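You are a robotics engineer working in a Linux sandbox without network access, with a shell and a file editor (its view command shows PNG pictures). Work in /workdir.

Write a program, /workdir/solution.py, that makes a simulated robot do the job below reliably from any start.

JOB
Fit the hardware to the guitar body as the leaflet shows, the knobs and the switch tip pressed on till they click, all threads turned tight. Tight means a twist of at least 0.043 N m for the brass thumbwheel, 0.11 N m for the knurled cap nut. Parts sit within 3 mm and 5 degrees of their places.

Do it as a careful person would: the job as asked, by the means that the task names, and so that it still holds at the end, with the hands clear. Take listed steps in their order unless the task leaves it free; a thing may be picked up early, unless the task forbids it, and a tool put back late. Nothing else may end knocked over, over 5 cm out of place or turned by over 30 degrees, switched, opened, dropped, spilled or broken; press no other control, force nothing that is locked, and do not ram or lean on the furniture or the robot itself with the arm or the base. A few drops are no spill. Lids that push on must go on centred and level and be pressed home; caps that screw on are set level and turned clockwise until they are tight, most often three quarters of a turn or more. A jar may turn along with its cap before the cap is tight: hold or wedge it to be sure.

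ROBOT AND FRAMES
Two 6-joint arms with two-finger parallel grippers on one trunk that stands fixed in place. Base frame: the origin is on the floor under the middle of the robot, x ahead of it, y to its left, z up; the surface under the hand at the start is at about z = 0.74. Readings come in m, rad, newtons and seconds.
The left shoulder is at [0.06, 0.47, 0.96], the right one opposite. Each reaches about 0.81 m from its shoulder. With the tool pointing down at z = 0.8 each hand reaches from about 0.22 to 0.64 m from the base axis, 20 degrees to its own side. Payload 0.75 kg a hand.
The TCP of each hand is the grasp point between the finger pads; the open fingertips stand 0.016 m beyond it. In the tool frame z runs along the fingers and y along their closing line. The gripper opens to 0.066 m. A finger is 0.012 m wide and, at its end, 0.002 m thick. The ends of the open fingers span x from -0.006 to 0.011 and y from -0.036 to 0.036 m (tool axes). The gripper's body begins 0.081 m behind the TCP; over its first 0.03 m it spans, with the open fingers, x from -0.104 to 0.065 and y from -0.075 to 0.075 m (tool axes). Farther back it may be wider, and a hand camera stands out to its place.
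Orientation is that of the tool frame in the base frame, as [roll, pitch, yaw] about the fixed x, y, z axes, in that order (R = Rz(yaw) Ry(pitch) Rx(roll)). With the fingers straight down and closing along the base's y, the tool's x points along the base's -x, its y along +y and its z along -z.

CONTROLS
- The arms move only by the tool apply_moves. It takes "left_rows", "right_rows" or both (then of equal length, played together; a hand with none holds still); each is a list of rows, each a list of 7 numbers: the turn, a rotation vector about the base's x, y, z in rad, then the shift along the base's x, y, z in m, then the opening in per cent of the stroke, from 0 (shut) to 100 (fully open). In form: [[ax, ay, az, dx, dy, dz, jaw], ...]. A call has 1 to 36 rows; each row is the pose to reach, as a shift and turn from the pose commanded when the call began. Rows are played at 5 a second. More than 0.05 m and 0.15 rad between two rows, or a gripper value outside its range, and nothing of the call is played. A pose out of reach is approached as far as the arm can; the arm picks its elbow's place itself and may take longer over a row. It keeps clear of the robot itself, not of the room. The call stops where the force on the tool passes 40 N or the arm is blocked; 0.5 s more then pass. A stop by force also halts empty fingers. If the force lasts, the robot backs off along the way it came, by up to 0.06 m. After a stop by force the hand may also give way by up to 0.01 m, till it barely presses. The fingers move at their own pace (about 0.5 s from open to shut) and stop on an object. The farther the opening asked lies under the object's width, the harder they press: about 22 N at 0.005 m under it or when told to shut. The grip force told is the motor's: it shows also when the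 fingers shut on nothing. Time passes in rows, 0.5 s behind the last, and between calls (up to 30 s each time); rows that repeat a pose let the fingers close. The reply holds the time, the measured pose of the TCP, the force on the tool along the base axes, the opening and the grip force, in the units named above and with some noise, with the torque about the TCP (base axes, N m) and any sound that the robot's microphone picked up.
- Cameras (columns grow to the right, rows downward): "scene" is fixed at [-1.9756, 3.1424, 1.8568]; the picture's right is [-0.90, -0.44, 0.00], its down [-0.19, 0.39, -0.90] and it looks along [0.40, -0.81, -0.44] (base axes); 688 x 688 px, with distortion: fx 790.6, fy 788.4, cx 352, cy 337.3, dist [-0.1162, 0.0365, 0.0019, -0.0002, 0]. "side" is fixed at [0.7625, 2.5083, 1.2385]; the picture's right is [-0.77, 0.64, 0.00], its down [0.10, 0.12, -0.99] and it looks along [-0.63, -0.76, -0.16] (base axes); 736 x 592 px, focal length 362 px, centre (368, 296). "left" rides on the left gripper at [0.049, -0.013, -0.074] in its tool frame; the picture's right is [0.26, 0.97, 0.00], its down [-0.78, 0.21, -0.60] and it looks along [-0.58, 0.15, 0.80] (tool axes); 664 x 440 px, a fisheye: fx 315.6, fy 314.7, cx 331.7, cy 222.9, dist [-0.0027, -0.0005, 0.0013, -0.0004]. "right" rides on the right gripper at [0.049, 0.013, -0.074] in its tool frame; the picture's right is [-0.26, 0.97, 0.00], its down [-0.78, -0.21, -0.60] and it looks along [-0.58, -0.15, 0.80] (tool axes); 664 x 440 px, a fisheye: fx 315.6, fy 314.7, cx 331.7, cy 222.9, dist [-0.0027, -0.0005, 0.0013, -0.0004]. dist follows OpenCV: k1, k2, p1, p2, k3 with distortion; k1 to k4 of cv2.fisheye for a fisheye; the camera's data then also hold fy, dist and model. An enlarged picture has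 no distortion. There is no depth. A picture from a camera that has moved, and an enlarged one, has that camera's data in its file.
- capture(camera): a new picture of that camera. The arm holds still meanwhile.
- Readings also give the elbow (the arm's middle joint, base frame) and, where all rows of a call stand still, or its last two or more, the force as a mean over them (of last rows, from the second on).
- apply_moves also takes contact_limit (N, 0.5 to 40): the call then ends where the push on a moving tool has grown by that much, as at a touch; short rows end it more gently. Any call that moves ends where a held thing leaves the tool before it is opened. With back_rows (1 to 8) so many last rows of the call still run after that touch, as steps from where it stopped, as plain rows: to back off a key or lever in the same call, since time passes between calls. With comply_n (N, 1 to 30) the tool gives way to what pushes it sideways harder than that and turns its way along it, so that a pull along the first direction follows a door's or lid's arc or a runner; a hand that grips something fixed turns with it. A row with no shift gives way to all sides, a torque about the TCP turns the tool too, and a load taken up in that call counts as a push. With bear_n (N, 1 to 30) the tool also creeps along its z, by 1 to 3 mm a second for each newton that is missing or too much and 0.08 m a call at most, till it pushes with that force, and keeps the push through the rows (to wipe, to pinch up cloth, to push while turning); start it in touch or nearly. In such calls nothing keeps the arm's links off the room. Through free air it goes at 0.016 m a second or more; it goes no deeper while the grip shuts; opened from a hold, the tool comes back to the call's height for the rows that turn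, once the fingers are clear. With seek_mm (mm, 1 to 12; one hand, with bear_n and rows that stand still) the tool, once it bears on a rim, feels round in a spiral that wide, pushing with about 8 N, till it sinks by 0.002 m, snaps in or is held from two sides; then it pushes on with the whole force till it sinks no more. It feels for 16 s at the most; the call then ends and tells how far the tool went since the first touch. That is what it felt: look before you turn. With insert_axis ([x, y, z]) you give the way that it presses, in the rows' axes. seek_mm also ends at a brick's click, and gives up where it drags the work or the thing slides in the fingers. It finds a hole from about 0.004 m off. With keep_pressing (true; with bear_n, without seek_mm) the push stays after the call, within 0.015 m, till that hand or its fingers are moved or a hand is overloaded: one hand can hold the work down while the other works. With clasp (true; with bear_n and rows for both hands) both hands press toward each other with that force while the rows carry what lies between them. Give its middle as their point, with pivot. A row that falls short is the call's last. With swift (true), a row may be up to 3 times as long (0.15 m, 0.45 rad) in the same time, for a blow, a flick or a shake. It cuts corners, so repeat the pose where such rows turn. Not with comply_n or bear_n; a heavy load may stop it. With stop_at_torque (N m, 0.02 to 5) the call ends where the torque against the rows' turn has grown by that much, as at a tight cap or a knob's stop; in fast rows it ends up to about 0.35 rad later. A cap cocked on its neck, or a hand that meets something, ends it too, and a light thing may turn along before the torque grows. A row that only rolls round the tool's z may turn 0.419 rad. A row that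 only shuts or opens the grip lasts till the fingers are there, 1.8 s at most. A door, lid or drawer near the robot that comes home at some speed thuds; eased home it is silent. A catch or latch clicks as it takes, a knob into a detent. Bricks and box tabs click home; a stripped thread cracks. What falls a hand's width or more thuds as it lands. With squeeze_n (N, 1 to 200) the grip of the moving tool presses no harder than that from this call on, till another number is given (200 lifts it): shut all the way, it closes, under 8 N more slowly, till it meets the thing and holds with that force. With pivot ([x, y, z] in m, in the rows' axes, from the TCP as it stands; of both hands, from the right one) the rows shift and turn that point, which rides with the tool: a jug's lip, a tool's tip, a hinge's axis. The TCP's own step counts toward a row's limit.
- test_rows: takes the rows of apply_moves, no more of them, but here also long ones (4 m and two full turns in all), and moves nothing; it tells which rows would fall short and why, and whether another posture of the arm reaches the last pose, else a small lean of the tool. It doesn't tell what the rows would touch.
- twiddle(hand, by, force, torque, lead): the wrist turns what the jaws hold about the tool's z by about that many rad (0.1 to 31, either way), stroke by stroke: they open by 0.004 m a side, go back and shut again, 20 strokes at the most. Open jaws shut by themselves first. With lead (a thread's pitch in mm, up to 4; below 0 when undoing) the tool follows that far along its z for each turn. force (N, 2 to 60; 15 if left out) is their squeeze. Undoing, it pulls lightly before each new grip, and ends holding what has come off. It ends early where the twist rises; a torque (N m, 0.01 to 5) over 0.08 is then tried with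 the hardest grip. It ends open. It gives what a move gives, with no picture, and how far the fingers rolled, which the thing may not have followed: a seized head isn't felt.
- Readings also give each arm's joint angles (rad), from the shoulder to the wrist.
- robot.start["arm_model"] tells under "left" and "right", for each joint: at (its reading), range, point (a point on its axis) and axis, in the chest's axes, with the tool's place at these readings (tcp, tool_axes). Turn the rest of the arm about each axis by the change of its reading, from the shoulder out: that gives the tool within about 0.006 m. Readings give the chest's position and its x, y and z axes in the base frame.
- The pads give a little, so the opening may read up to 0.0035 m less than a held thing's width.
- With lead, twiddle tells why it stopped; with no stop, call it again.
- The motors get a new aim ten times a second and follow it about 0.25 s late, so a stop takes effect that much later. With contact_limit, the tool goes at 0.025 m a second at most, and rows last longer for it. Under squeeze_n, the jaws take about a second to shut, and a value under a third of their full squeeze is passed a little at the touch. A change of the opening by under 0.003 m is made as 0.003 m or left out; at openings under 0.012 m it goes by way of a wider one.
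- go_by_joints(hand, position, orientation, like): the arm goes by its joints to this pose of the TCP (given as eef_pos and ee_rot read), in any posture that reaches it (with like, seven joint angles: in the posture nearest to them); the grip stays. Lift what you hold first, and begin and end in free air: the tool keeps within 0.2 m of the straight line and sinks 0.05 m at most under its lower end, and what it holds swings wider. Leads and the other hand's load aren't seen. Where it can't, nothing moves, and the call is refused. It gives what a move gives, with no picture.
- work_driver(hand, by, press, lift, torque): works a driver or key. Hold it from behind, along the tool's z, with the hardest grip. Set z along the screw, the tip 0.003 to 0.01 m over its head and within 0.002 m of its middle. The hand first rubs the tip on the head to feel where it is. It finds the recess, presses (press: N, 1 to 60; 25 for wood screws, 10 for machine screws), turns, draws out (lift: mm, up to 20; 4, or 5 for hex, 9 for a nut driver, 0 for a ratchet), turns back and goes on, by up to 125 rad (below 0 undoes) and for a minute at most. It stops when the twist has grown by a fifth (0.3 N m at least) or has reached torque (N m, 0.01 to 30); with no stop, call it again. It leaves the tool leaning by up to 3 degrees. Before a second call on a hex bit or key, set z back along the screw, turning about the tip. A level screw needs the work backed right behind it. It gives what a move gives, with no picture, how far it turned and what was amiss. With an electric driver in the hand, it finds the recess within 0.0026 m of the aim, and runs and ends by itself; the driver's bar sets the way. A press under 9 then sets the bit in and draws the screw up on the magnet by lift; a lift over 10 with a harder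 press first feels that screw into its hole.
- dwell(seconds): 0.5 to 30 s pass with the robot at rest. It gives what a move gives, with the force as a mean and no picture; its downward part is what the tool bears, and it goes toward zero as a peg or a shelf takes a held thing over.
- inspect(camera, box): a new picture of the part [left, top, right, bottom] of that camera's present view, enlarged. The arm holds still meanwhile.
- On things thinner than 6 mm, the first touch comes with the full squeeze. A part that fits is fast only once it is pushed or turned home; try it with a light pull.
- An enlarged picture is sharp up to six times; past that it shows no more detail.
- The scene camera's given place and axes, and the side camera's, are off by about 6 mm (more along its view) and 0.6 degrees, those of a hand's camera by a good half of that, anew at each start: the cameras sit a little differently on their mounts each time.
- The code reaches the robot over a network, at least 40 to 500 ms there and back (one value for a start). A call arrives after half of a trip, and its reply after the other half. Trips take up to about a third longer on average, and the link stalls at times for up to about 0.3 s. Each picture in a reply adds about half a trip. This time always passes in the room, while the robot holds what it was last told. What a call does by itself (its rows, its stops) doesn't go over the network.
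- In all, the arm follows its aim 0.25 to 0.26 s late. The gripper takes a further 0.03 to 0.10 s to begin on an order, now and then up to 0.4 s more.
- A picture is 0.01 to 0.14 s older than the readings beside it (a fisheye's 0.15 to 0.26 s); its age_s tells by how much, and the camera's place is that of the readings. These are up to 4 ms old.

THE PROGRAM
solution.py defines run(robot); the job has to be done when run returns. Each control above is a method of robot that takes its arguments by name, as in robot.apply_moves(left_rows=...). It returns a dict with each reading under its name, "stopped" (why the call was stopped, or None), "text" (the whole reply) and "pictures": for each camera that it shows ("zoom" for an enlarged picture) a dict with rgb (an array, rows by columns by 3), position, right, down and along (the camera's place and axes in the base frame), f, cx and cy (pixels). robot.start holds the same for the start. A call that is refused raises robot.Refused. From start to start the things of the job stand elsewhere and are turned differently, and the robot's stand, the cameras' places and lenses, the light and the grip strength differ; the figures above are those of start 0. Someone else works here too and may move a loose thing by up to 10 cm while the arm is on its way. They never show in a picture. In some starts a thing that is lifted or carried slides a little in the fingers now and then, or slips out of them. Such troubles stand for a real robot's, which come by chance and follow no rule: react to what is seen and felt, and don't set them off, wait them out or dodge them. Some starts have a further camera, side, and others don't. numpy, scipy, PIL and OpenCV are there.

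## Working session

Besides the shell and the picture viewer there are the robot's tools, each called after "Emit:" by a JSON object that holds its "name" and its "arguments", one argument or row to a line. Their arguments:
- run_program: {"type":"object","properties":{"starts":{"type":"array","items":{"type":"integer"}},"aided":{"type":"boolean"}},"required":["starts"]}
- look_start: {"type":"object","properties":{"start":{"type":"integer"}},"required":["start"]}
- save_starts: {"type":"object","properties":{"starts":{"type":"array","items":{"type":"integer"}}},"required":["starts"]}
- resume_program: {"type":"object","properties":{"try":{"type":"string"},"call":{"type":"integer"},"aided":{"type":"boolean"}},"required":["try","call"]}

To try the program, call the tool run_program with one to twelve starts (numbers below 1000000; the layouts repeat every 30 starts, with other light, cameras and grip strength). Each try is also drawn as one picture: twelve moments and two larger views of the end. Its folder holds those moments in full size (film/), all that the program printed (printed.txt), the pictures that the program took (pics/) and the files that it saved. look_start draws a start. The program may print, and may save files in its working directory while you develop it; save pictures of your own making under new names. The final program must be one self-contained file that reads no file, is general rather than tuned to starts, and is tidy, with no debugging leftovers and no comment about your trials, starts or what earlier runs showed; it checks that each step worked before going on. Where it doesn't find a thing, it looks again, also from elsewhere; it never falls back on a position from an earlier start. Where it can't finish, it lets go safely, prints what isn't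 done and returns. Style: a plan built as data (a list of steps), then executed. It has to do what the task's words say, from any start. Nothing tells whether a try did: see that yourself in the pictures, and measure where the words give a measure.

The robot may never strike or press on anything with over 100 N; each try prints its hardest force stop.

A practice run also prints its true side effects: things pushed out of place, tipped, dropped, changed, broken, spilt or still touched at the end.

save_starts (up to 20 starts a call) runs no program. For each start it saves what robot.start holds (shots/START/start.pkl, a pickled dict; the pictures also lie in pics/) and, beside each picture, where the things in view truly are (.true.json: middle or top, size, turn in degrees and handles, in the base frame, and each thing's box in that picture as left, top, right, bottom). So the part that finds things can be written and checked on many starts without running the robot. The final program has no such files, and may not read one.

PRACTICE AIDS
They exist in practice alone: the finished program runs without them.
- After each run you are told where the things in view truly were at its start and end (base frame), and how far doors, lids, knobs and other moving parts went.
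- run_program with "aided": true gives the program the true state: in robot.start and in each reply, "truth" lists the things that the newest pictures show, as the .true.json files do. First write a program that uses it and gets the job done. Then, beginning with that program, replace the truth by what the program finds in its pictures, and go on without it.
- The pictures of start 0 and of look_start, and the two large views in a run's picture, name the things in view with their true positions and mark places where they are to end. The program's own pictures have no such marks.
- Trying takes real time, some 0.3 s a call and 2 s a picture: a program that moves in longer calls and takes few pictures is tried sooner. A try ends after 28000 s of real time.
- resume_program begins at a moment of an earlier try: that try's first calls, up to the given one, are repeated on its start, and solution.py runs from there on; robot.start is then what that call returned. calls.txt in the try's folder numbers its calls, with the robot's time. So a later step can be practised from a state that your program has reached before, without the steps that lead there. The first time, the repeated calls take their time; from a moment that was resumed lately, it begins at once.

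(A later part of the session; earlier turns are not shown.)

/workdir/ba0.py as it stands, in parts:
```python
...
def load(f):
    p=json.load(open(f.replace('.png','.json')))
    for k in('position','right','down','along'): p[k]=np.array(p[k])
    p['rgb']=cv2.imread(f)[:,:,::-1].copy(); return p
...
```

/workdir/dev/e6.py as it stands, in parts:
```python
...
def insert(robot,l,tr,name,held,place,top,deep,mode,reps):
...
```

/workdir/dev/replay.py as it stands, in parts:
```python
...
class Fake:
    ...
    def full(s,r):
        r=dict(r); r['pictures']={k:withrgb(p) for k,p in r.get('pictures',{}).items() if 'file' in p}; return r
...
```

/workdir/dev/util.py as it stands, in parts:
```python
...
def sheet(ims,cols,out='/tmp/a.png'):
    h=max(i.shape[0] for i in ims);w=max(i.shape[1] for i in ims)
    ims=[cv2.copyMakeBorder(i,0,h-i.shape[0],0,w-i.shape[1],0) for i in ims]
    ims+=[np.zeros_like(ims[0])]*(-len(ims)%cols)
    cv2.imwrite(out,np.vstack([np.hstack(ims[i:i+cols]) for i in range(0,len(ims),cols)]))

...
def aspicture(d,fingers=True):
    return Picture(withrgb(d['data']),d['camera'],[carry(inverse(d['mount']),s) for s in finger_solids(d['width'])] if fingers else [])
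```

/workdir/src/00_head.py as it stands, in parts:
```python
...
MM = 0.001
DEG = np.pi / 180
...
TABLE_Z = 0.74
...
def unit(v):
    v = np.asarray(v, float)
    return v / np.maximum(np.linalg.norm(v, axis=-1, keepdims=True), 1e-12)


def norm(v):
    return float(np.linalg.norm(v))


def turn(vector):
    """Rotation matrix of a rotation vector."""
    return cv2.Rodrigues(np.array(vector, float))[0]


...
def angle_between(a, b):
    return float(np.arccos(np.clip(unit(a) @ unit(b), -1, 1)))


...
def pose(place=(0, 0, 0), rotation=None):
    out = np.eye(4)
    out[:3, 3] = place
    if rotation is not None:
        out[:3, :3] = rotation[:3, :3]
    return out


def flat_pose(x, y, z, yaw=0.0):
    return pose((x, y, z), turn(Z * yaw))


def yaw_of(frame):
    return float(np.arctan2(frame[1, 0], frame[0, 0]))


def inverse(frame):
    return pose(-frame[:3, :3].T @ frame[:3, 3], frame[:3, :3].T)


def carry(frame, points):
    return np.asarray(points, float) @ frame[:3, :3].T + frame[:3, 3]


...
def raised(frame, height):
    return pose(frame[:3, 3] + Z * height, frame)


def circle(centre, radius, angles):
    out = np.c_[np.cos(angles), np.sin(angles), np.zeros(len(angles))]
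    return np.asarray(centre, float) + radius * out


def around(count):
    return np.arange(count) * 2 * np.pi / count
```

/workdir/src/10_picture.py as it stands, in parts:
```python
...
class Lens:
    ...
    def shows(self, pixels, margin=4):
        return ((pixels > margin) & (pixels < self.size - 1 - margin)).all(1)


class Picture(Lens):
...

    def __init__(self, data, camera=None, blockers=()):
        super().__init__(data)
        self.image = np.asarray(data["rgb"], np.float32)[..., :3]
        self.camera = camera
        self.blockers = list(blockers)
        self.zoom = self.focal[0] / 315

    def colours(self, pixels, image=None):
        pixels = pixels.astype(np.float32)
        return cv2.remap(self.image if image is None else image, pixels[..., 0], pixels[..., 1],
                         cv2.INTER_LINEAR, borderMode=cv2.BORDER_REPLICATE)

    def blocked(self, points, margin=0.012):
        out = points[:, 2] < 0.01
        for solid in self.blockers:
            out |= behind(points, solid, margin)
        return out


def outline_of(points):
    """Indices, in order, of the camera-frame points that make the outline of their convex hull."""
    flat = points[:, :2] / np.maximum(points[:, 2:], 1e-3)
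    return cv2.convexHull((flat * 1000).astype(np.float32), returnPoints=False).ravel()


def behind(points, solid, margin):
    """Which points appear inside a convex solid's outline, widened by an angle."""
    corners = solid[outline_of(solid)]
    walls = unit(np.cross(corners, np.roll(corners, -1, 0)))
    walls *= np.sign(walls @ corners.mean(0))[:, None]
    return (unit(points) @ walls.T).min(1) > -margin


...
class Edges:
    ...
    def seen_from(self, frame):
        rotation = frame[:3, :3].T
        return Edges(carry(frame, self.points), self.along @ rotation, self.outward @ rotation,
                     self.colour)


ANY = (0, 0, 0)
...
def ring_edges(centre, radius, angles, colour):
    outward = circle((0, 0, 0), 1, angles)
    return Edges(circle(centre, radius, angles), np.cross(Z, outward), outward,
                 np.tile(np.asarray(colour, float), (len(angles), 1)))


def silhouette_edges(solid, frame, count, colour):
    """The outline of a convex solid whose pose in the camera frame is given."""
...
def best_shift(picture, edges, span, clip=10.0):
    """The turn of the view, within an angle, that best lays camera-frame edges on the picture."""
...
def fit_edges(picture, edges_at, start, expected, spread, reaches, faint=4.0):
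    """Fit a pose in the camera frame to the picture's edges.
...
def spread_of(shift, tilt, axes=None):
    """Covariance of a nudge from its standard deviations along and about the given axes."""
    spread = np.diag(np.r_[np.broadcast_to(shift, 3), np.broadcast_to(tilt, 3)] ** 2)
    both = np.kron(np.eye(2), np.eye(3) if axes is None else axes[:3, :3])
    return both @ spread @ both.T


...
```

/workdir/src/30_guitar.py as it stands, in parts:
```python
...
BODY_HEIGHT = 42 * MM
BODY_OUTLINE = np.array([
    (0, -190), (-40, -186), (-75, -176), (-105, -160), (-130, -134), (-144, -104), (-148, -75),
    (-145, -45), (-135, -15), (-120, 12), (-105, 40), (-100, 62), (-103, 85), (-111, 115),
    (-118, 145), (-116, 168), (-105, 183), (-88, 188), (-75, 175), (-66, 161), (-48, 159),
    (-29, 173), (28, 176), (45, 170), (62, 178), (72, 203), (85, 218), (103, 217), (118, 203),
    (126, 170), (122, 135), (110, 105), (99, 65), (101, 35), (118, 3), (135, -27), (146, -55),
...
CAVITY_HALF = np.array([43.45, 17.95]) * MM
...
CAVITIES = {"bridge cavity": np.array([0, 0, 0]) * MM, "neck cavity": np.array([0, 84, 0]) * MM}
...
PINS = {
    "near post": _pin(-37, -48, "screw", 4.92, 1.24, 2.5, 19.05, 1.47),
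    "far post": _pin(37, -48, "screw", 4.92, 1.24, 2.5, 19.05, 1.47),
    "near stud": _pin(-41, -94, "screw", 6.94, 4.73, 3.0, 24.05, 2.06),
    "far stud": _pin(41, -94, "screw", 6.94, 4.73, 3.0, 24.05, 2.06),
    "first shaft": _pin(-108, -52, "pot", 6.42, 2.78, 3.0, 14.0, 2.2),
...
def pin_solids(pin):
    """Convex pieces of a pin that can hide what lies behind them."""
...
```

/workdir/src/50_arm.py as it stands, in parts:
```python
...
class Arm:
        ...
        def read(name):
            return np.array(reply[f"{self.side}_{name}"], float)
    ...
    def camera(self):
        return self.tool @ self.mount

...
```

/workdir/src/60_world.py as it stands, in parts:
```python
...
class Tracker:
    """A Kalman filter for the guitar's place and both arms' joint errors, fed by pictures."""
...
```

```bash
cd /workdir; cat > src/35_parts.py <<'E'
# ---------------------------------------------------------------- the loose parts
# A part's frame lies in the middle of its foot, with z up and x along its length.

def lathe(*profile):
    """Points on a turned part, from pairs of radius and height in mm."""
    return np.vstack([circle(Z * z, radius, around(32)) for radius, z in profile]) * MM


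def slab(half_length, half_width, corner, height, chamfer):
    """Points on a block with round corners, from its sizes in mm."""
    quarter = np.linspace(-1, 1, 7) * np.pi / 4
    return np.vstack([circle((x * (half_length - corner), y * (half_width - corner), z),
                             corner - inset, np.arctan2(y, x) + quarter)
                      for inset, z in ((0, 0), (0, height - chamfer), (chamfer, height))
                      for x in (1, -1) for y in (1, -1)]) * MM


@dataclass(eq=False)
class Kind:
    """A kind of part. Its rings are circles on its top or foot: x, height and radius in mm."""
    name: str
    side: str
    colour: str
    solid: np.ndarray
    rings: list
    crest: float = 0.0

    def __post_init__(self):
        self.half_length, self.half_width, self.height = self.solid.max(0)
        self.round = self.half_length < 1.1 * self.half_width
        self.middle = Z * self.height / 2

    def edges(self, frame):
        """Its visible edges at a pose in the camera frame."""
        out = silhouette_edges(self.solid, frame, 60, ANY)
        eye = inverse(frame)[:3, 3]
        for x, height, radius in self.rings:
            centre = np.array([x, 0, height]) * MM
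            if unit(eye - centre)[2] * (1 if height else -1) > 0.25:
                out += ring_edges(centre, radius * MM, around(10 if radius < 5 else 20), ANY)
        return out

    def attitudes(self, yaw):
        """The ways in which it can come to rest, upright ones first."""
        if self.round:
            return ([np.eye(3)] + [turn(X * np.pi)] * (self is not WHEEL)
                    + [turn(Z * angle) @ turn(Y * np.pi / 2) for angle in around(12)])
        return [turn(Z * (yaw + twist * DEG)) @ turn(X * roll * DEG)
                for roll in (0, 90, -90, 180) for twist in (0, -7, 7)]

    def resting(self, place, rotation, floor):
        """Its pose with its middle over a place and its lowest point on a floor."""
        frame = pose(np.r_[place[:2], 0] - rotation @ self.middle, rotation)
        return raised(frame, floor - carry(frame, self.solid)[:, 2].min())


PICKUP_SOLID = slab(43.1, 17.5, 5, 25, 1)
POLES = [(10.3 * i, 25.6, 2.4) for i in np.arange(6) - 2.5]

WHEEL = Kind("thumbwheel", "right", "gold", lathe((9, 0), (9.45, 0.5), (9.45, 6.9), (9, 7.4)),
             [(0, 7.4, 3.55), (0, 7.4, 9), (0, 0, 3.55), (0, 0, 9)])
NUT = Kind("cap nut", "right", "chrome", lathe((9, 0), (8.8, 9.7), (8, 11.2), (3.7, 12.8)),
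           [(0, 0, 3.3)])
KNOB = Kind("knob", "right", "black", lathe((11.36, 0), (11.4, 13.6), (10.2, 15.3), (5.8, 16.4)),
            [(0, 0, 3.3)])
TIP = Kind("switch tip", "right", "cream", lathe((5.5, 0), (5.6, 12.6), (4.8, 15), (2.7, 16.6)),
           [(0, 0, 2.3)])
BRIDGE = Kind("bridge", "left", "chrome", slab(44, 6.9, 6.89, 9, 0.7),
              [(x, z, 2.8) for x in (-37, 37) for z in (0, 9)], 5 * MM)
TAILPIECE = Kind("tailpiece", "left", "chrome", slab(51, 8.75, 8.74, 11.7, 0.8),
                 [(x, z, 3.3) for x in (-41, 41) for z in (0, 11.7)], 3.3 * MM)
CREAM_PICKUP = Kind("cream pickup", "left", "cream", PICKUP_SOLID, POLES)
BLACK_PICKUP = Kind("black pickup", "left", "black", PICKUP_SOLID, POLES)
KINDS = [CREAM_PICKUP, BLACK_PICKUP, TAILPIECE, BRIDGE, KNOB, WHEEL, NUT, TIP]
LOOKALIKES = [(NUT, TIP), (BRIDGE, TAILPIECE)]


@dataclass(eq=False)
class Part:
    kind: Kind
    frame: np.ndarray

    @property
    def middle(self):
        return carry(self.frame, self.kind.middle)

    @property
    def solid(self):
        return carry(self.frame, self.kind.solid)

    @property
    def tilt(self):
        return angle_between(self.frame[:3, 2], Z)

    def surroundings(self, margin):
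        """Points that frame the part for an enlarged picture."""
        ends = carry(self.frame, self.kind.middle + np.outer((1, -1), X) * self.kind.half_length)
        reach = margin + (0 if self.kind.round else self.kind.half_width)
        return np.vstack([end + reach * np.vstack([np.eye(3), -np.eye(3)]) for end in ends])


E
cat > src/36_colour.py <<'E'
# ---------------------------------------------------------------- colours
# A tone is the logarithm of green, of red over green and of blue over green, less the cloth's.

COLOURS = {"cloth": (0, 0, 0), "cream": (0.65, 0.28, -0.01), "chrome": (0.6, 0.245, 0.11),
           "black": (-0.58, 0.25, 0.125), "gold": (0.3, 0.46, -0.63), "board": (0.3, 0.44, -0.21),
           "body": (0.03, 0.66, -0.15)}
TONE_SCALE = np.array([0.3, 0.06, 0.06], np.float32)


def tones(rgb):
    red, green, blue = np.moveaxis(np.log(rgb + 4), -1, 0)
    return np.stack([green, red - green, blue - green], -1)


def cloth_tone(picture):
    """The tone of the cloth, which is the greenest thing on the table."""
    x, y = np.meshgrid(np.arange(0.22, 0.75, 0.01), np.arange(-0.55, 0.55, 0.01))
    seen, pixels = picture.sight(np.c_[x.ravel(), y.ravel(), np.full(x.size, TABLE_Z)])
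    samples = tones(picture.colours(pixels[seen][None], cv2.GaussianBlur(picture.image, (0, 0), 1.5))[0])
    return np.median(samples[samples[:, 1] < np.percentile(samples[:, 1], 15) + 0.12], 0)


def colour_shares(picture):
    """For each of the COLOURS, how much every pixel looks like it."""
    scaled = (tones(cv2.GaussianBlur(picture.image, (0, 0), 0.7)) - picture.cloth) / TONE_SCALE
    likeness = np.array([(1 + ((scaled - np.float32(tone) / TONE_SCALE) ** 2).sum(-1)) ** -3
                         for tone in COLOURS.values()], np.float32)
    return dict(zip(COLOURS, likeness / likeness.sum(0)))


E
python3 - <<'E'
import re
p='/workdir/src/10_picture.py'; s=open(p).read()
s=s.replace('''    def __init__(self, data, camera=None, blockers=()):''','''    def __init__(self, data, camera=None, blockers=(), cloth=None):''')
s=s.replace('''        self.blockers = list(blockers)
''','''        self.blockers = list(blockers)
        self.cloth = cloth
''')
s=s.replace('''            out |= behind(points, solid, margin)
        return out

''','''            out |= behind(points, solid, margin)
        return out

    def sight(self, points):
        """Which points of the room are in clear view, and their pixels."""
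        points = carry(inverse(self.camera), points)
        pixels = self.pixels(points)
        seen = self.shows(pixels) & (unit(points)[:, 2] > 0.5)
        seen[seen] = ~self.blocked(points[seen], 0.03)
        return seen, pixels

''')
open(p,'w').write(s)
E
cat > src/55_chart.py <<'E'
# ---------------------------------------------------------------- the table from above

CELL = 2 * MM
GRID_X, GRID_Y = np.meshgrid(np.arange(0.12, 0.92, CELL), np.arange(-0.74, 0.74, CELL), indexing="ij")
GRID_CORNER = np.array([GRID_X[0, 0], GRID_Y[0, 0]])
BOARD_OUTLINE = np.array([(72, 58), (-72, 58), (-72, -58), (72, -58)]) * MM
BOARD_HEIGHT = 10 * MM
JOB_HALF_WIDTH = 0.6


def cells_of(points):
    """Row and column of the cells under points, kept within the grid."""
    index = np.round((np.asarray(points)[..., :2] - GRID_CORNER) / CELL).astype(int)
    return tuple(np.moveaxis(np.clip(index, 0, np.array(GRID_X.shape) - 1), -1, 0))


def drawn(polygon, corner, shape):
    """A mask of a polygon on a grid with the given first cell."""
    mask = np.zeros(shape, np.uint8)
    cv2.fillPoly(mask, [np.round((polygon[:, 1::-1] - corner[::-1]) / CELL * 16).astype(np.int32)],
                 1, shift=4)
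    return mask


def footprint(polygon, margin=0.0):
    return grown(drawn(polygon, GRID_CORNER, GRID_X.shape), margin) > 0


def grown(layer, margin):
    size = 2 * int(round(margin / CELL)) + 1
    return cv2.dilate(layer, cv2.getStructuringElement(cv2.MORPH_ELLIPSE, (size, size)))


def shadow(solid):
    """The outline of a convex solid from above."""
    return solid[cv2.convexHull(np.float32(solid[:, :2]), returnPoints=False).ravel(), :2]


def placed(outline, frame):
    return outline @ frame[:2, :2].T + frame[:2, 3]


class Chart:
    """How much of each colour pictures show at each cell, at the heights given for the cells."""

    def __init__(self, pictures, heights):
        points = np.stack(np.broadcast_arrays(GRID_X, GRID_Y, heights), -1).reshape(-1, 3)
        total = np.zeros(GRID_X.shape, np.float32)
        self.shares = {colour: total.copy() for colour in COLOURS}
        for picture in pictures:
            seen, pixels = picture.sight(points)
            distance = np.linalg.norm(points - picture.camera[:3, 3], axis=1)
            weight = np.float32(seen * (0.3 / distance) ** 6).reshape(total.shape)
            total += weight
            for colour, share in colour_shares(picture).items():
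                self.shares[colour] += weight * picture.colours(pixels.reshape(*total.shape, 2), share)
        self.seen = total > 0.01
        for share in self.shares.values():
            share *= self.seen / (total + 1e-9)

    def match(self, layer, outline, yaws, gap, seen=0.8):
        """At each cell, the best contrast of a layer between an outline's inside and a band round it."""
        count = int((np.linalg.norm(outline, axis=1).max() + gap) / CELL) + 5
        best, best_yaw = np.full(layer.shape, -1.0), np.zeros(layer.shape)
        for yaw in yaws:
            inside = drawn(placed(outline, flat_pose(0, 0, 0, yaw)), np.full(2, -count * CELL),
                           (2 * count + 1,) * 2)
            band = grown(inside, gap + 6 * MM) - grown(inside, gap)
            means = []
            for mask, least in ((inside, seen), (band, 0.5 * seen)):
                kernel = np.float32(mask) / mask.sum()
                known = cv2.filter2D(np.float32(self.seen), -1, kernel)
                means.append(cv2.filter2D(layer, -1, kernel) / np.maximum(known, least))
            better = means[0] - means[1] > best
            best[better], best_yaw[better] = (means[0] - means[1])[better], yaw
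        return best, best_yaw

    def locate(self, colour, outline, yaws, gap, seen=0.8):
        """The pose at which an outline fits a colour best, and how well."""
        merit, yaw = self.match(self.shares[colour], outline, yaws, gap, seen)
        cell = np.unravel_index((merit * (abs(GRID_Y) < JOB_HALF_WIDTH)).argmax(), merit.shape)
        return flat_pose(GRID_X[cell], GRID_Y[cell], TABLE_Z, yaw[cell]), merit[cell]

    def parts(self, floor, ignored):
        """The parts that the chart shows outside the ignored cells, big ones first."""
        found, free = [], ~ignored & (abs(GRID_Y) < JOB_HALF_WIDTH)
        for kinds in ([CREAM_PICKUP], [BLACK_PICKUP], [TAILPIECE, BRIDGE], [KNOB], [WHEEL], [NUT, TIP]):
            maps = [self.match(self.layer(kind), shadow(kind.solid),
                               [0] if kind.round else around(60)[:30], kind.height / 4) for kind in kinds]
            merits = np.array([merit for merit, _ in maps])
            while (merits * free).max() > 0.3:
                which, *cell = np.unravel_index((merits * free).argmax(), merits.shape)
                cell = tuple(cell)
                part = Part(kinds[which], flat_pose(GRID_X[cell], GRID_Y[cell], floor[cell],
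                                                    maps[which][1][cell]))
                part.merit = merits[which][cell]
                found.append(part)
                free &= ~footprint(shadow(part.solid), 6 * MM + part.kind.height / 3)
        return found

    def layer(self, kind):
        if kind in (BRIDGE, TAILPIECE):
            return 1 - self.shares["cloth"] - self.shares["body"] - self.shares["board"] - ~self.seen
        return self.shares[kind.colour]


E
cat > t17.py <<'E'
exec(open('dev/util.py').read())
S=pickle.load(open('pics2.pkl','rb'))
PAL={'cloth':(40,70,40),'cream':(150,255,255),'chrome':(255,200,150),'black':(200,0,200),'gold':(0,200,255),'board':(60,110,160),'body':(30,30,160)}
ims=[]
for run in sys.argv[1:]:
    D=[d for d in S if d['run']=='016_start'+run and d['tag']==('survey',)][:10]
    P=[aspicture(d) for d in D]
    for side in (P[:5],P[5:]):
        c=[cloth_tone(p) for p in side]
        for p in side: p.cloth=np.median(c,0)
    t0=time.time(); ch=Chart(P,TABLE_Z+.01); print(time.time()-t0, np.std(c,0))
    im=sum(ch.shares[k][...,None]*np.array(PAL[k]) for k in PAL)[::-1,::-1].astype(np.uint8); ims.append(cv2.resize(im,None,fx=1.25,fy=1.25))
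sheet(ims,2)
E
python3 t17.py 54 51 40 47
```

```text
5.403679847717285 [0.074 0.01  0.006]
6.198080539703369 [0.036 0.003 0.004]
6.001180171966553 [0.052 0.004 0.002]
4.490598440170288 [0.025 0.002 0.001]
```

View /tmp/a.png

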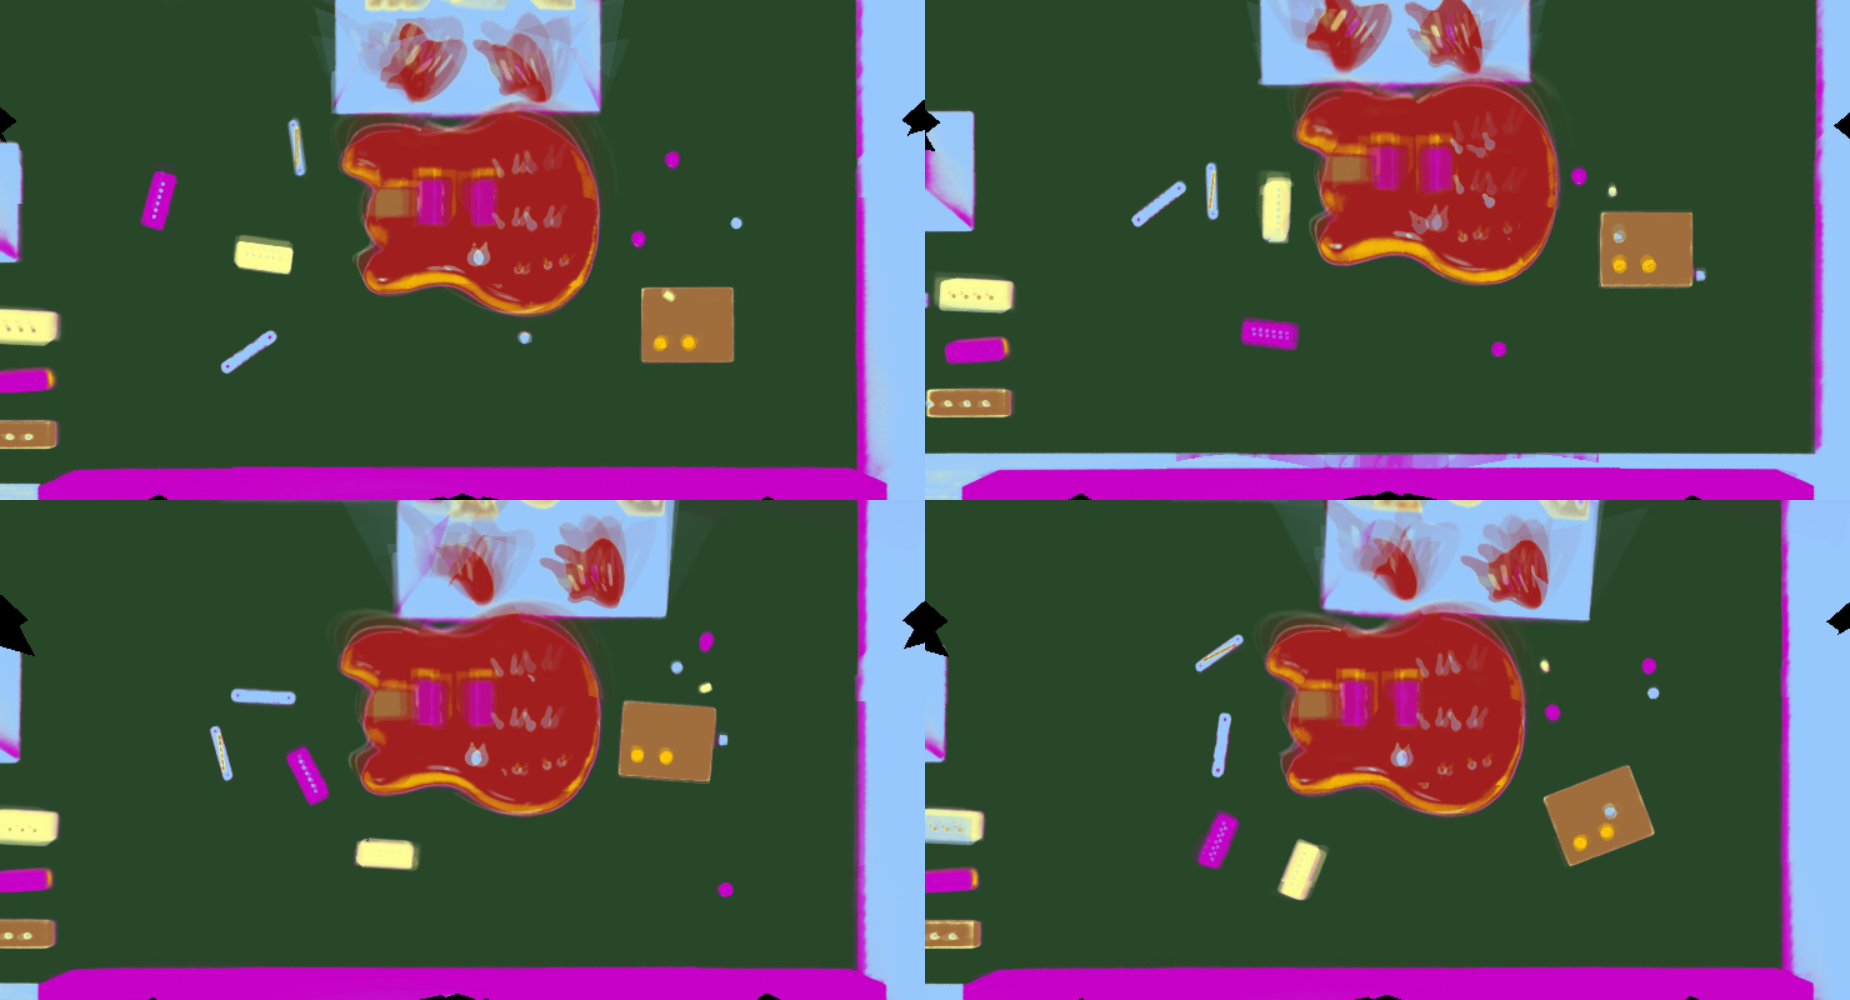

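```bash
cd /workdir; cat > t18.py <<'E'
exec(open('dev/util.py').read())
S=pickle.load(open('pics2.pkl','rb'))
out=[]
for d in S:
    if d['tag']!=('survey',): continue
    G=[t for t in d['truth'] if t['name']=='guitar body']
    if not G: continue
    G=flat_pose(G[0]['centre'][0],G[0]['centre'][1]-.018,.758); p=aspicture(d); c=cloth_tone(p)
    O=np.c_[BODY_OUTLINE,np.zeros(len(BODY_OUTLINE))]; W=carry(G,O); seen,px=p.sight(W); seen&=O[:,0]<-.09
    if seen.sum() and p.camera[0,3]<W[:,0].min()-.05: out.append(tones(p.colours(px[seen][None])[0])-c)
print(np.percentile(np.vstack(out),[5,25,50,75,95],axis=0).round(2))
E
python3 t18.py
```

```text
[[-0.79  0.69 -0.69]
 [-0.58  0.79 -0.64]
 [-0.45  0.81 -0.6 ]
 [-0.36  0.82 -0.55]
 [-0.14  0.85 -0.42]]
```

```bash
cd /workdir; python3 - <<'E'
p='/workdir/src/36_colour.py'; s=open(p).read()
s=s.replace('''"body": (0.03, 0.66, -0.15)}''','''"body": (0.03, 0.66, -0.15), "flank": (-0.45, 0.81, -0.6)}''')
s=s[:s.index('def colour_shares')]+'''def colour_shares(rgb, cloth):
    """For each of the COLOURS, how much every pixel looks like it."""
    scaled = (tones(rgb) - cloth) / TONE_SCALE
    likeness = np.array([1 / (1 + ((scaled - np.float32(tone) / TONE_SCALE) ** 2).sum(-1))
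                         for tone in COLOURS.values()], np.float32)
    likeness *= likeness * likeness
    return dict(zip(COLOURS, likeness / likeness.sum(0)))


'''
open(p,'w').write(s)
p='/workdir/src/55_chart.py'; s=open(p).read()
s=s.replace('''            for colour, share in colour_shares(picture).items():
''','''            smooth = cv2.GaussianBlur(picture.image, (0, 0), 0.7)
            for colour, share in colour_shares(smooth, picture.cloth).items():
''')
s=s[:s.index('    def match')]+'''    def match(self, colours, outline, yaws, gap, seen=0.8):
        """At each cell, the best contrast of colours between an outline's inside and a band round it."""
        layer = sum(self.shares[colour] for colour in colours)
        count = int((np.linalg.norm(outline, axis=1).max() + gap) / CELL) + 5
        best, best_yaw = np.full(layer.shape, -1.0), np.zeros(layer.shape)
        for yaw in yaws:
            inside = drawn(placed(outline, flat_pose(0, 0, 0, yaw)), np.full(2, -count * CELL),
                           (2 * count + 1,) * 2)
            band = grown(inside, gap + 6 * MM) - grown(inside, gap)
            means = []
            for mask, least in ((inside, seen), (band, 0.5 * seen)):
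                kernel = np.float32(mask) / np.float32(mask.sum())
                known = cv2.filter2D(np.float32(self.seen), -1, kernel)
                means.append(cv2.filter2D(layer, -1, kernel) / np.maximum(known, least))
            better = means[0] - means[1] > best
            best[better], best_yaw[better] = (means[0] - means[1])[better], yaw
        return best * IN_ZONE, best_yaw

    def locate(self, colours, outline, yaws, gap, seen=0.8):
        """The pose at which an outline fits colours best, and how well."""
        merit, yaw = self.match(colours, outline, yaws, gap, seen)
        cell = np.unravel_index(merit.argmax(), merit.shape)
        return flat_pose(GRID_X[cell], GRID_Y[cell], TABLE_Z, yaw[cell]), merit[cell]

    def parts(self, floor, free):
        """The parts that the chart shows on the free cells, big ones first."""
        found, free = [], free.copy()
        for kinds in LOOKALIKES:
            maps = [self.match(kind.colours, shadow(kind.solid), [0] if kind.round else around(60)[:30],
                               kind.height / 5) for kind in kinds]
            merits = np.array([merit for merit, _ in maps])
            while (merits * free).max() > (0.3 if kinds[0].round else 0.5):
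                which, row, column = np.unravel_index((merits * free).argmax(), merits.shape)
                cell = row, column
                part = Part(kinds[which], flat_pose(GRID_X[cell], GRID_Y[cell], floor[cell],
                                                    maps[which][1][cell]), merits[which][cell])
                found.append(part)
                free &= ~footprint(shadow(part.solid), 3 * MM + part.kind.height / 3)
        return found


'''
s=s.replace("JOB_HALF_WIDTH = 0.6\n","IN_ZONE = abs(GRID_Y) < 0.6\n")
open(p,'w').write(s)
p='/workdir/src/35_parts.py'; s=open(p).read()
s=s.replace("    colour: str\n","    colours: list\n")
s=s.replace('"right", "gold"','"right", ["gold"]').replace('"right", "chrome"','"right", ["chrome"]').replace('"right", "black"','"right", ["black"]').replace('"right", "cream"','"right", ["cream"]')
s=s.replace('"left", "chrome"','"left", ["chrome", "cream", "gold"]').replace('"left", "cream"','"left", ["cream"]').replace('"left", "black"','"left", ["black"]')
s=s.replace('''KINDS = [CREAM_PICKUP, BLACK_PICKUP, TAILPIECE, BRIDGE, KNOB, WHEEL, NUT, TIP]
LOOKALIKES = [(NUT, TIP), (BRIDGE, TAILPIECE)]
''','''LOOKALIKES = [[CREAM_PICKUP], [BLACK_PICKUP], [TAILPIECE, BRIDGE], [KNOB], [WHEEL], [NUT, TIP]]
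''')
s=s.replace('''    kind: Kind
    frame: np.ndarray

''','''    """A part at a pose, and how well the pictures bear that out."""
    kind: Kind
    frame: np.ndarray
    merit: float = 1.0

''')
open(p,'w').write(s)
E
cat > src/37_recognise.py <<'E'
# ---------------------------------------------------------------- parts in close pictures

def lookalikes(kind):
    return next(kinds for kinds in LOOKALIKES if kind in kinds)


def colour_match(picture, part):
    """How much of what is in view of a part has its colours."""
    solid = part.solid[::3]
    seen, pixels = picture.sight(np.vstack([part.middle + share * (solid - part.middle)
                                            for share in (0.3, 0.55, 0.8)]))
    if not seen.any():
        return 0.0
    shares = colour_shares(picture.colours(pixels[seen][None])[0], picture.cloth)
    return float(sum(shares[colour] for colour in part.kind.colours).mean())


def refined(picture, part, spread, axes=np.eye(4), reaches=(6, 4, 3, 2, 1.5, 1)):
    """A part fitted to a picture. spread holds the doubts of its place and its turn in the given axes."""
    to_camera = inverse(picture.camera)
    start = to_camera @ part.frame
    fit = fit_edges(picture, part.kind.edges, start, start, spread_of(*spread, to_camera @ axes),
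                    reaches, faint=2.0)
    part = Part(part.kind, picture.camera @ fit.frame)
    part.merit = (fit.share * min(1, fit.matched / 20)
                  * min(1, 0.3 + 2.5 * colour_match(picture, part)))
    return part


def slid(picture, part, reach):
    """A part moved, level and within reach, to where its edges fit a picture best."""
    seen = inverse(picture.camera) @ part.frame
    middle = carry(seen, part.kind.middle)
    swing, merit = best_shift(picture, part.kind.edges(seen).seen_from(seen), reach / norm(middle), 6.0)
    eye, ray = picture.camera[:3, 3], picture.camera[:3, :3] @ swing @ middle
    shift = eye + ray * (part.middle[2] - eye[2]) / ray[2] - part.middle
    return Part(part.kind, pose(shift) @ part.frame, merit)


def settled(picture, part, uneven):
    """A part fitted to a picture as resting on a floor, which may be uneven by some height."""
    rolls = part.kind.round and abs(part.frame[2, 2]) < 0.5
    tilt = 15 * DEG if uneven else 3 * DEG if rolls else 0.5 * DEG
    return refined(picture, part, ((4 * MM, 4 * MM, 0.8 * MM + uneven / 2),
                                   (tilt, tilt, 12 * DEG if rolls else 4 * DEG)))


def recognise(picture, guess, floors, reach=10 * MM):
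    """The part that lies near a guess in a close picture, on one of the floors, the likeliest first."""
    best = Part(guess.kind, guess.frame, 0.0)
    for kind in lookalikes(guess.kind):
        trials = [Part(kind, kind.resting(guess.middle, rotation, floors[0]))
                  for rotation in kind.attitudes(yaw_of(guess.frame))]
        trials = [slid(picture, trial, reach) for trial in trials]
        for trial in trials[:1] + sorted(trials[1:], key=lambda trial: -trial.merit)[:5]:
            best = max(best, settled(picture, trial, np.ptp(floors)), key=likelihood)
    if len(floors) > 1:
        level = min(best.kind.attitudes(yaw_of(best.frame)),
                    key=lambda rotation: angle_between(rotation[:, 2], best.frame[:3, 2]))
        floor = min(floors, key=lambda floor: abs(floor - best.solid[:, 2].min()))
        plain = settled(picture, Part(best.kind, best.kind.resting(best.middle, level, floor)), 0)
        if plain.merit > best.merit - 0.06:
            return plain
    return best


def likelihood(part):
    return part.merit + 0.03 * (part.tilt < 20 * DEG)


E
cat > src/65_scene.py <<'E'
# ---------------------------------------------------------------- what lies where

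PEGS = np.array([(x, y, 0) for x in (-45, 0, 45) for y in (-30, 0, 30) if x or y]) * MM
PEG_RADIUS, PEG_HEIGHT = 7 * MM, 6 * MM


def cylinder(foot, radius, height):
    return np.vstack([circle(foot + Z * z, radius, around(12)) for z in (0, height)])


class Scene:
    """The guitar with its fitted parts, the peg board, the loose parts and what else is in the way."""

    def __init__(self, tracker):
        self.tracker = tracker
        self.board = None
        self.loose, self.fitted = [], []
        self.foreign = np.zeros(GRID_X.shape, bool)

    @property
    def guitar(self):
        return self.tracker.guitar

    def floor(self):
        """The height at each cell of what a part would rest on."""
        floor = np.full(GRID_X.shape, TABLE_Z)
        if self.board is not None:
            floor[footprint(placed(BOARD_OUTLINE, self.board))] = TABLE_Z + BOARD_HEIGHT
        floor[footprint(placed(BODY_OUTLINE, self.guitar))] = TABLE_Z + BODY_HEIGHT
        return floor

    def pegs(self):
        return [] if self.board is None else list(carry(raised(self.board, BOARD_HEIGHT), PEGS))

    def fixtures(self):
        """Convex solids of all that stands on the guitar."""
        solids = [cylinder(pin.place, pin.base_radius, pin.base_height) for pin in PINS.values()]
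        solids += [solid for pin in PINS.values() for solid in pin_solids(pin)]
        return [carry(self.guitar, solid) for solid in solids + [part.solid for part in self.fitted]]

    def heights(self, without=None):
        """The height at each cell of the highest thing there."""
        heights = self.floor()
        solids = [part.solid for part in self.loose if part is not without] + self.fixtures()
        for solid in solids + [cylinder(peg, PEG_RADIUS, PEG_HEIGHT) for peg in self.pegs()]:
            heights = np.maximum(heights, footprint(shadow(solid)) * solid[:, 2].max())
        return np.maximum(heights, self.foreign * (TABLE_Z + 0.3))

    def floors_at(self, part):
        """The heights that a part near this place may rest on, the likeliest first."""
        floor = self.floor()
        under = footprint(shadow(part.solid), 2 * MM)
        floors = [floor[cells_of(part.middle)], *np.unique(floor[under])]
        for peg in self.pegs():
            if norm((peg - part.middle)[:2]) < PEG_RADIUS + part.kind.half_length:
                floors.insert(0 if part.kind is WHEEL else len(floors), peg[2] + PEG_HEIGHT)
        floors += [solid[:, 2].max() for solid in self.fixtures() if (footprint(shadow(solid)) & under).any()][:1]
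        return list(dict.fromkeys(floors))

    def update(self, pictures, complete=False):
        """Take in wide pictures. Complete ones show the whole table."""
        board, self.board = self.board, None
        chart = Chart(pictures, self.floor() + BOARD_HEIGHT)
        frame, merit = chart.locate(["board"], BOARD_OUTLINE, around(120)[:60], 2 * MM, seen=0.9)
        self.board = frame if merit > 0.75 else board
        free = ~self.foreign
        for solid in self.fixtures():
            free &= ~footprint(shadow(solid), 5 * MM)
        for name, place in CAVITIES.items():
            free &= ~footprint(placed(place[:2] + CAVITY_HALF * CORNERS, self.guitar), 3 * MM)
        found = chart.parts(self.floor(), free)
        unseen = grown(np.uint8(~chart.seen), 8 * MM)
        self.loose = found + [old for old in self.loose if unseen[cells_of(old.middle)] and all(
            norm((old.middle - new.middle)[:2]) > old.kind.half_length + 5 * MM for new in found)]
        if complete:
            strange = np.uint8((chart.shares["cloth"] < 0.3) & (self.heights() == TABLE_Z))
            strange[footprint(placed(BODY_OUTLINE, self.guitar), 25 * MM)] = 0
            self.foreign = cv2.morphologyEx(strange, cv2.MORPH_OPEN, np.ones((11, 11), np.uint8)) > 0
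            self.loose = [part for part in self.loose
                          if not (footprint(shadow(part.solid), 6 * MM) & self.foreign).any()]


E
sed -i 's/^BOARD_OUTLINE = .*/CORNERS = np.array([(1, 1), (-1, 1), (-1, -1), (1, -1)])\nBOARD_OUTLINE = CORNERS * (72, 58) * MM/' src/55_chart.py
cat > t19.py <<'E'
exec(open('dev/util.py').read())
S=pickle.load(open('pics2.pkl','rb'))
NAME={'thumbwheel':'brass thumbwheel','cap nut':'knurled cap nut','knob':'control knob','switch tip':'switch tip','bridge':'bridge','tailpiece':'stop tailpiece','cream pickup':'cream pickup','black pickup':'black pickup'}
ims=[]; scenes={}
for run in sorted({d['run'] for d in S}):
    D=[d for d in S if d['run']==run and d['tag']==('survey',)][:10]
    P=[aspicture(d) for d in D]; cl={}
    for side,name in ((P[:5],'left'),(P[5:],'right')):
        cl[name]=c=np.median([cloth_tone(p) for p in side],0)
        for p in side: p.cloth=c
    T={(t['name'],tuple(t['centre'])):t for d in D for t in d['truth']}.values(); G=[t for t in T if t['name']=='guitar body'][0]
    tr=Tracker([]); tr.place[:]=G['centre'][0],G['centre'][1]-.018,0; sc=Scene(tr)
    t0=time.time(); sc.update(P,True); B=[t for t in T if t['name']=='peg board'][0]
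    print(run,'%.1fs'%(time.time()-t0),'board',(sc.board[:2,3]-B['centre'][:2])*1000,round((np.degrees(yaw_of(sc.board))-B['yaw']+90)%180-90,1))
    o=[]
    for p in sc.loose:
        t=min(T,key=lambda t:norm((t['centre']-p.middle)[:2]))
        o.append('%s %.2f e%.0f%s%s'%(p.kind.name[-6:],p.merit,1000*norm((t['centre']-p.middle)[:2]),'' if p.kind.round else ' y%.0f'%((np.degrees(yaw_of(p.frame))-t['yaw'])%180-90),'' if t['name']==NAME[p.kind.name] else ' WRONG'))
    print('  ',len(o),'; '.join(o)); scenes[run]=(sc,cl)
    ims.append(cv2.applyColorMap(np.clip((sc.heights()-.74)*4000,0,255).astype(np.uint8)[::-1,::-1],cv2.COLORMAP_JET))
pickle.dump(scenes,open('scenes.pkl','wb')); sheet(ims[:4],2)
E
python3 t19.py
```

```text
016_start32 32.5s board [-3. -3.] 0.0
   14 pickup 0.90 e2 y0; pickup 0.83 e3 y-1; lpiece 0.90 e2 y-2; bridge 0.79 e1 y-2; bridge 0.69 e131 y-66 WRONG; bridge 0.51 e163 y-84 WRONG; knob 0.87 e4; knob 0.81 e5; bwheel 0.78 e3; bwheel 0.77 e2; ch tip 0.82 e6; ap nut 0.74 e6; ap nut 0.61 e2; ap nut 0.41 e157 WRONG
016_start37 32.5s board [-1.  1.] 0.0
   16 pickup 0.91 e4 y-3; pickup 0.77 e6 y1; lpiece 0.88 e1 y0; bridge 0.80 e1 y0; bridge 0.56 e157 y72 WRONG; knob 0.84 e0; knob 0.82 e1; bwheel 0.88 e3; bwheel 0.74 e2; ch tip 0.91 e1; ap nut 0.84 e1; ap nut 0.81 e1; ap nut 0.37 e165 WRONG; ap nut 0.35 e154 WRONG; ap nut 0.35 e135 WRONG; ap nut 0.34 e104 WRONG
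016_start38 27.2s board [-2. -1.] -1.0
   15 pickup 0.90 e1 y0; pickup 0.78 e4 y2; lpiece 0.84 e1 y0; bridge 0.81 e1 y-1; bridge 0.72 e128 y-60 WRONG; bridge 0.55 e143 y72 WRONG; knob 0.87 e1; knob 0.83 e1; bwheel 0.78 e2; bwheel 0.73 e4; ap nut 0.81 e2; ch tip 0.81 e1; ap nut 0.63 e1; ap nut 0.34 e104 WRONG; ap nut 0.32 e170 WRONG
016_start40 40.0s board [-3. -1.] -2.0
   13 pickup 0.88 e1 y4; pickup 0.88 e1 y-3; lpiece 0.87 e4 y3; bridge 0.81 e2 y2; bridge 0.69 e131 y-66 WRONG; bridge 0.60 e165 y-84 WRONG; knob 0.86 e3; knob 0.84 e1; bwheel 0.79 e3; bwheel 0.79 e1; ch tip 0.91 e6; ap nut 0.77 e4; ap nut 0.61 e2
016_start47 28.5s board [-1. -1.] 0.0
   13 pickup 0.79 e2 y4; pickup 0.84 e1 y-1; lpiece 0.84 e0 y2; bridge 0.77 e3 y1; bridge 0.69 e138 y-66 WRONG; knob 0.85 e1; knob 0.84 e1; bwheel 0.77 e3; bwheel 0.72 e3; ap nut 0.79 e1; ch tip 0.76 e1; ap nut 0.56 e3; ap nut 0.42 e148 WRONG
016_start51 31.1s board [-2. -3.] 0.0
   17 pickup 0.78 e2 y1; pickup 0.84 e2 y1; lpiece 0.86 e2 y-2; bridge 0.79 e2 y-2; bridge 0.50 e166 y78 WRONG; knob 0.88 e4; knob 0.83 e2; bwheel 0.71 e7; bwheel 0.69 e4; ch tip 0.66 e4; ap nut 0.60 e4; ap nut 0.41 e6; ap nut 0.37 e104 WRONG; ap nut 0.35 e175 WRONG; ap nut 0.35 e106 WRONG; ap nut 0.33 e154 WRONG; ap nut 0.33 e132 WRONG
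016_start54 25.7s board [ 1. -1.] 0.0
   12 pickup 0.86 e1 y2; pickup 0.88 e5 y-3; lpiece 0.86 e2 y1; bridge 0.68 e1 y-2; bridge 0.66 e134 y-66 WRONG; knob 0.84 e1; knob 0.84 e3; bwheel 0.73 e2; bwheel 0.71 e3; ap nut 0.78 e1; ch tip 0.77 e2; ap nut 0.67 e2
```

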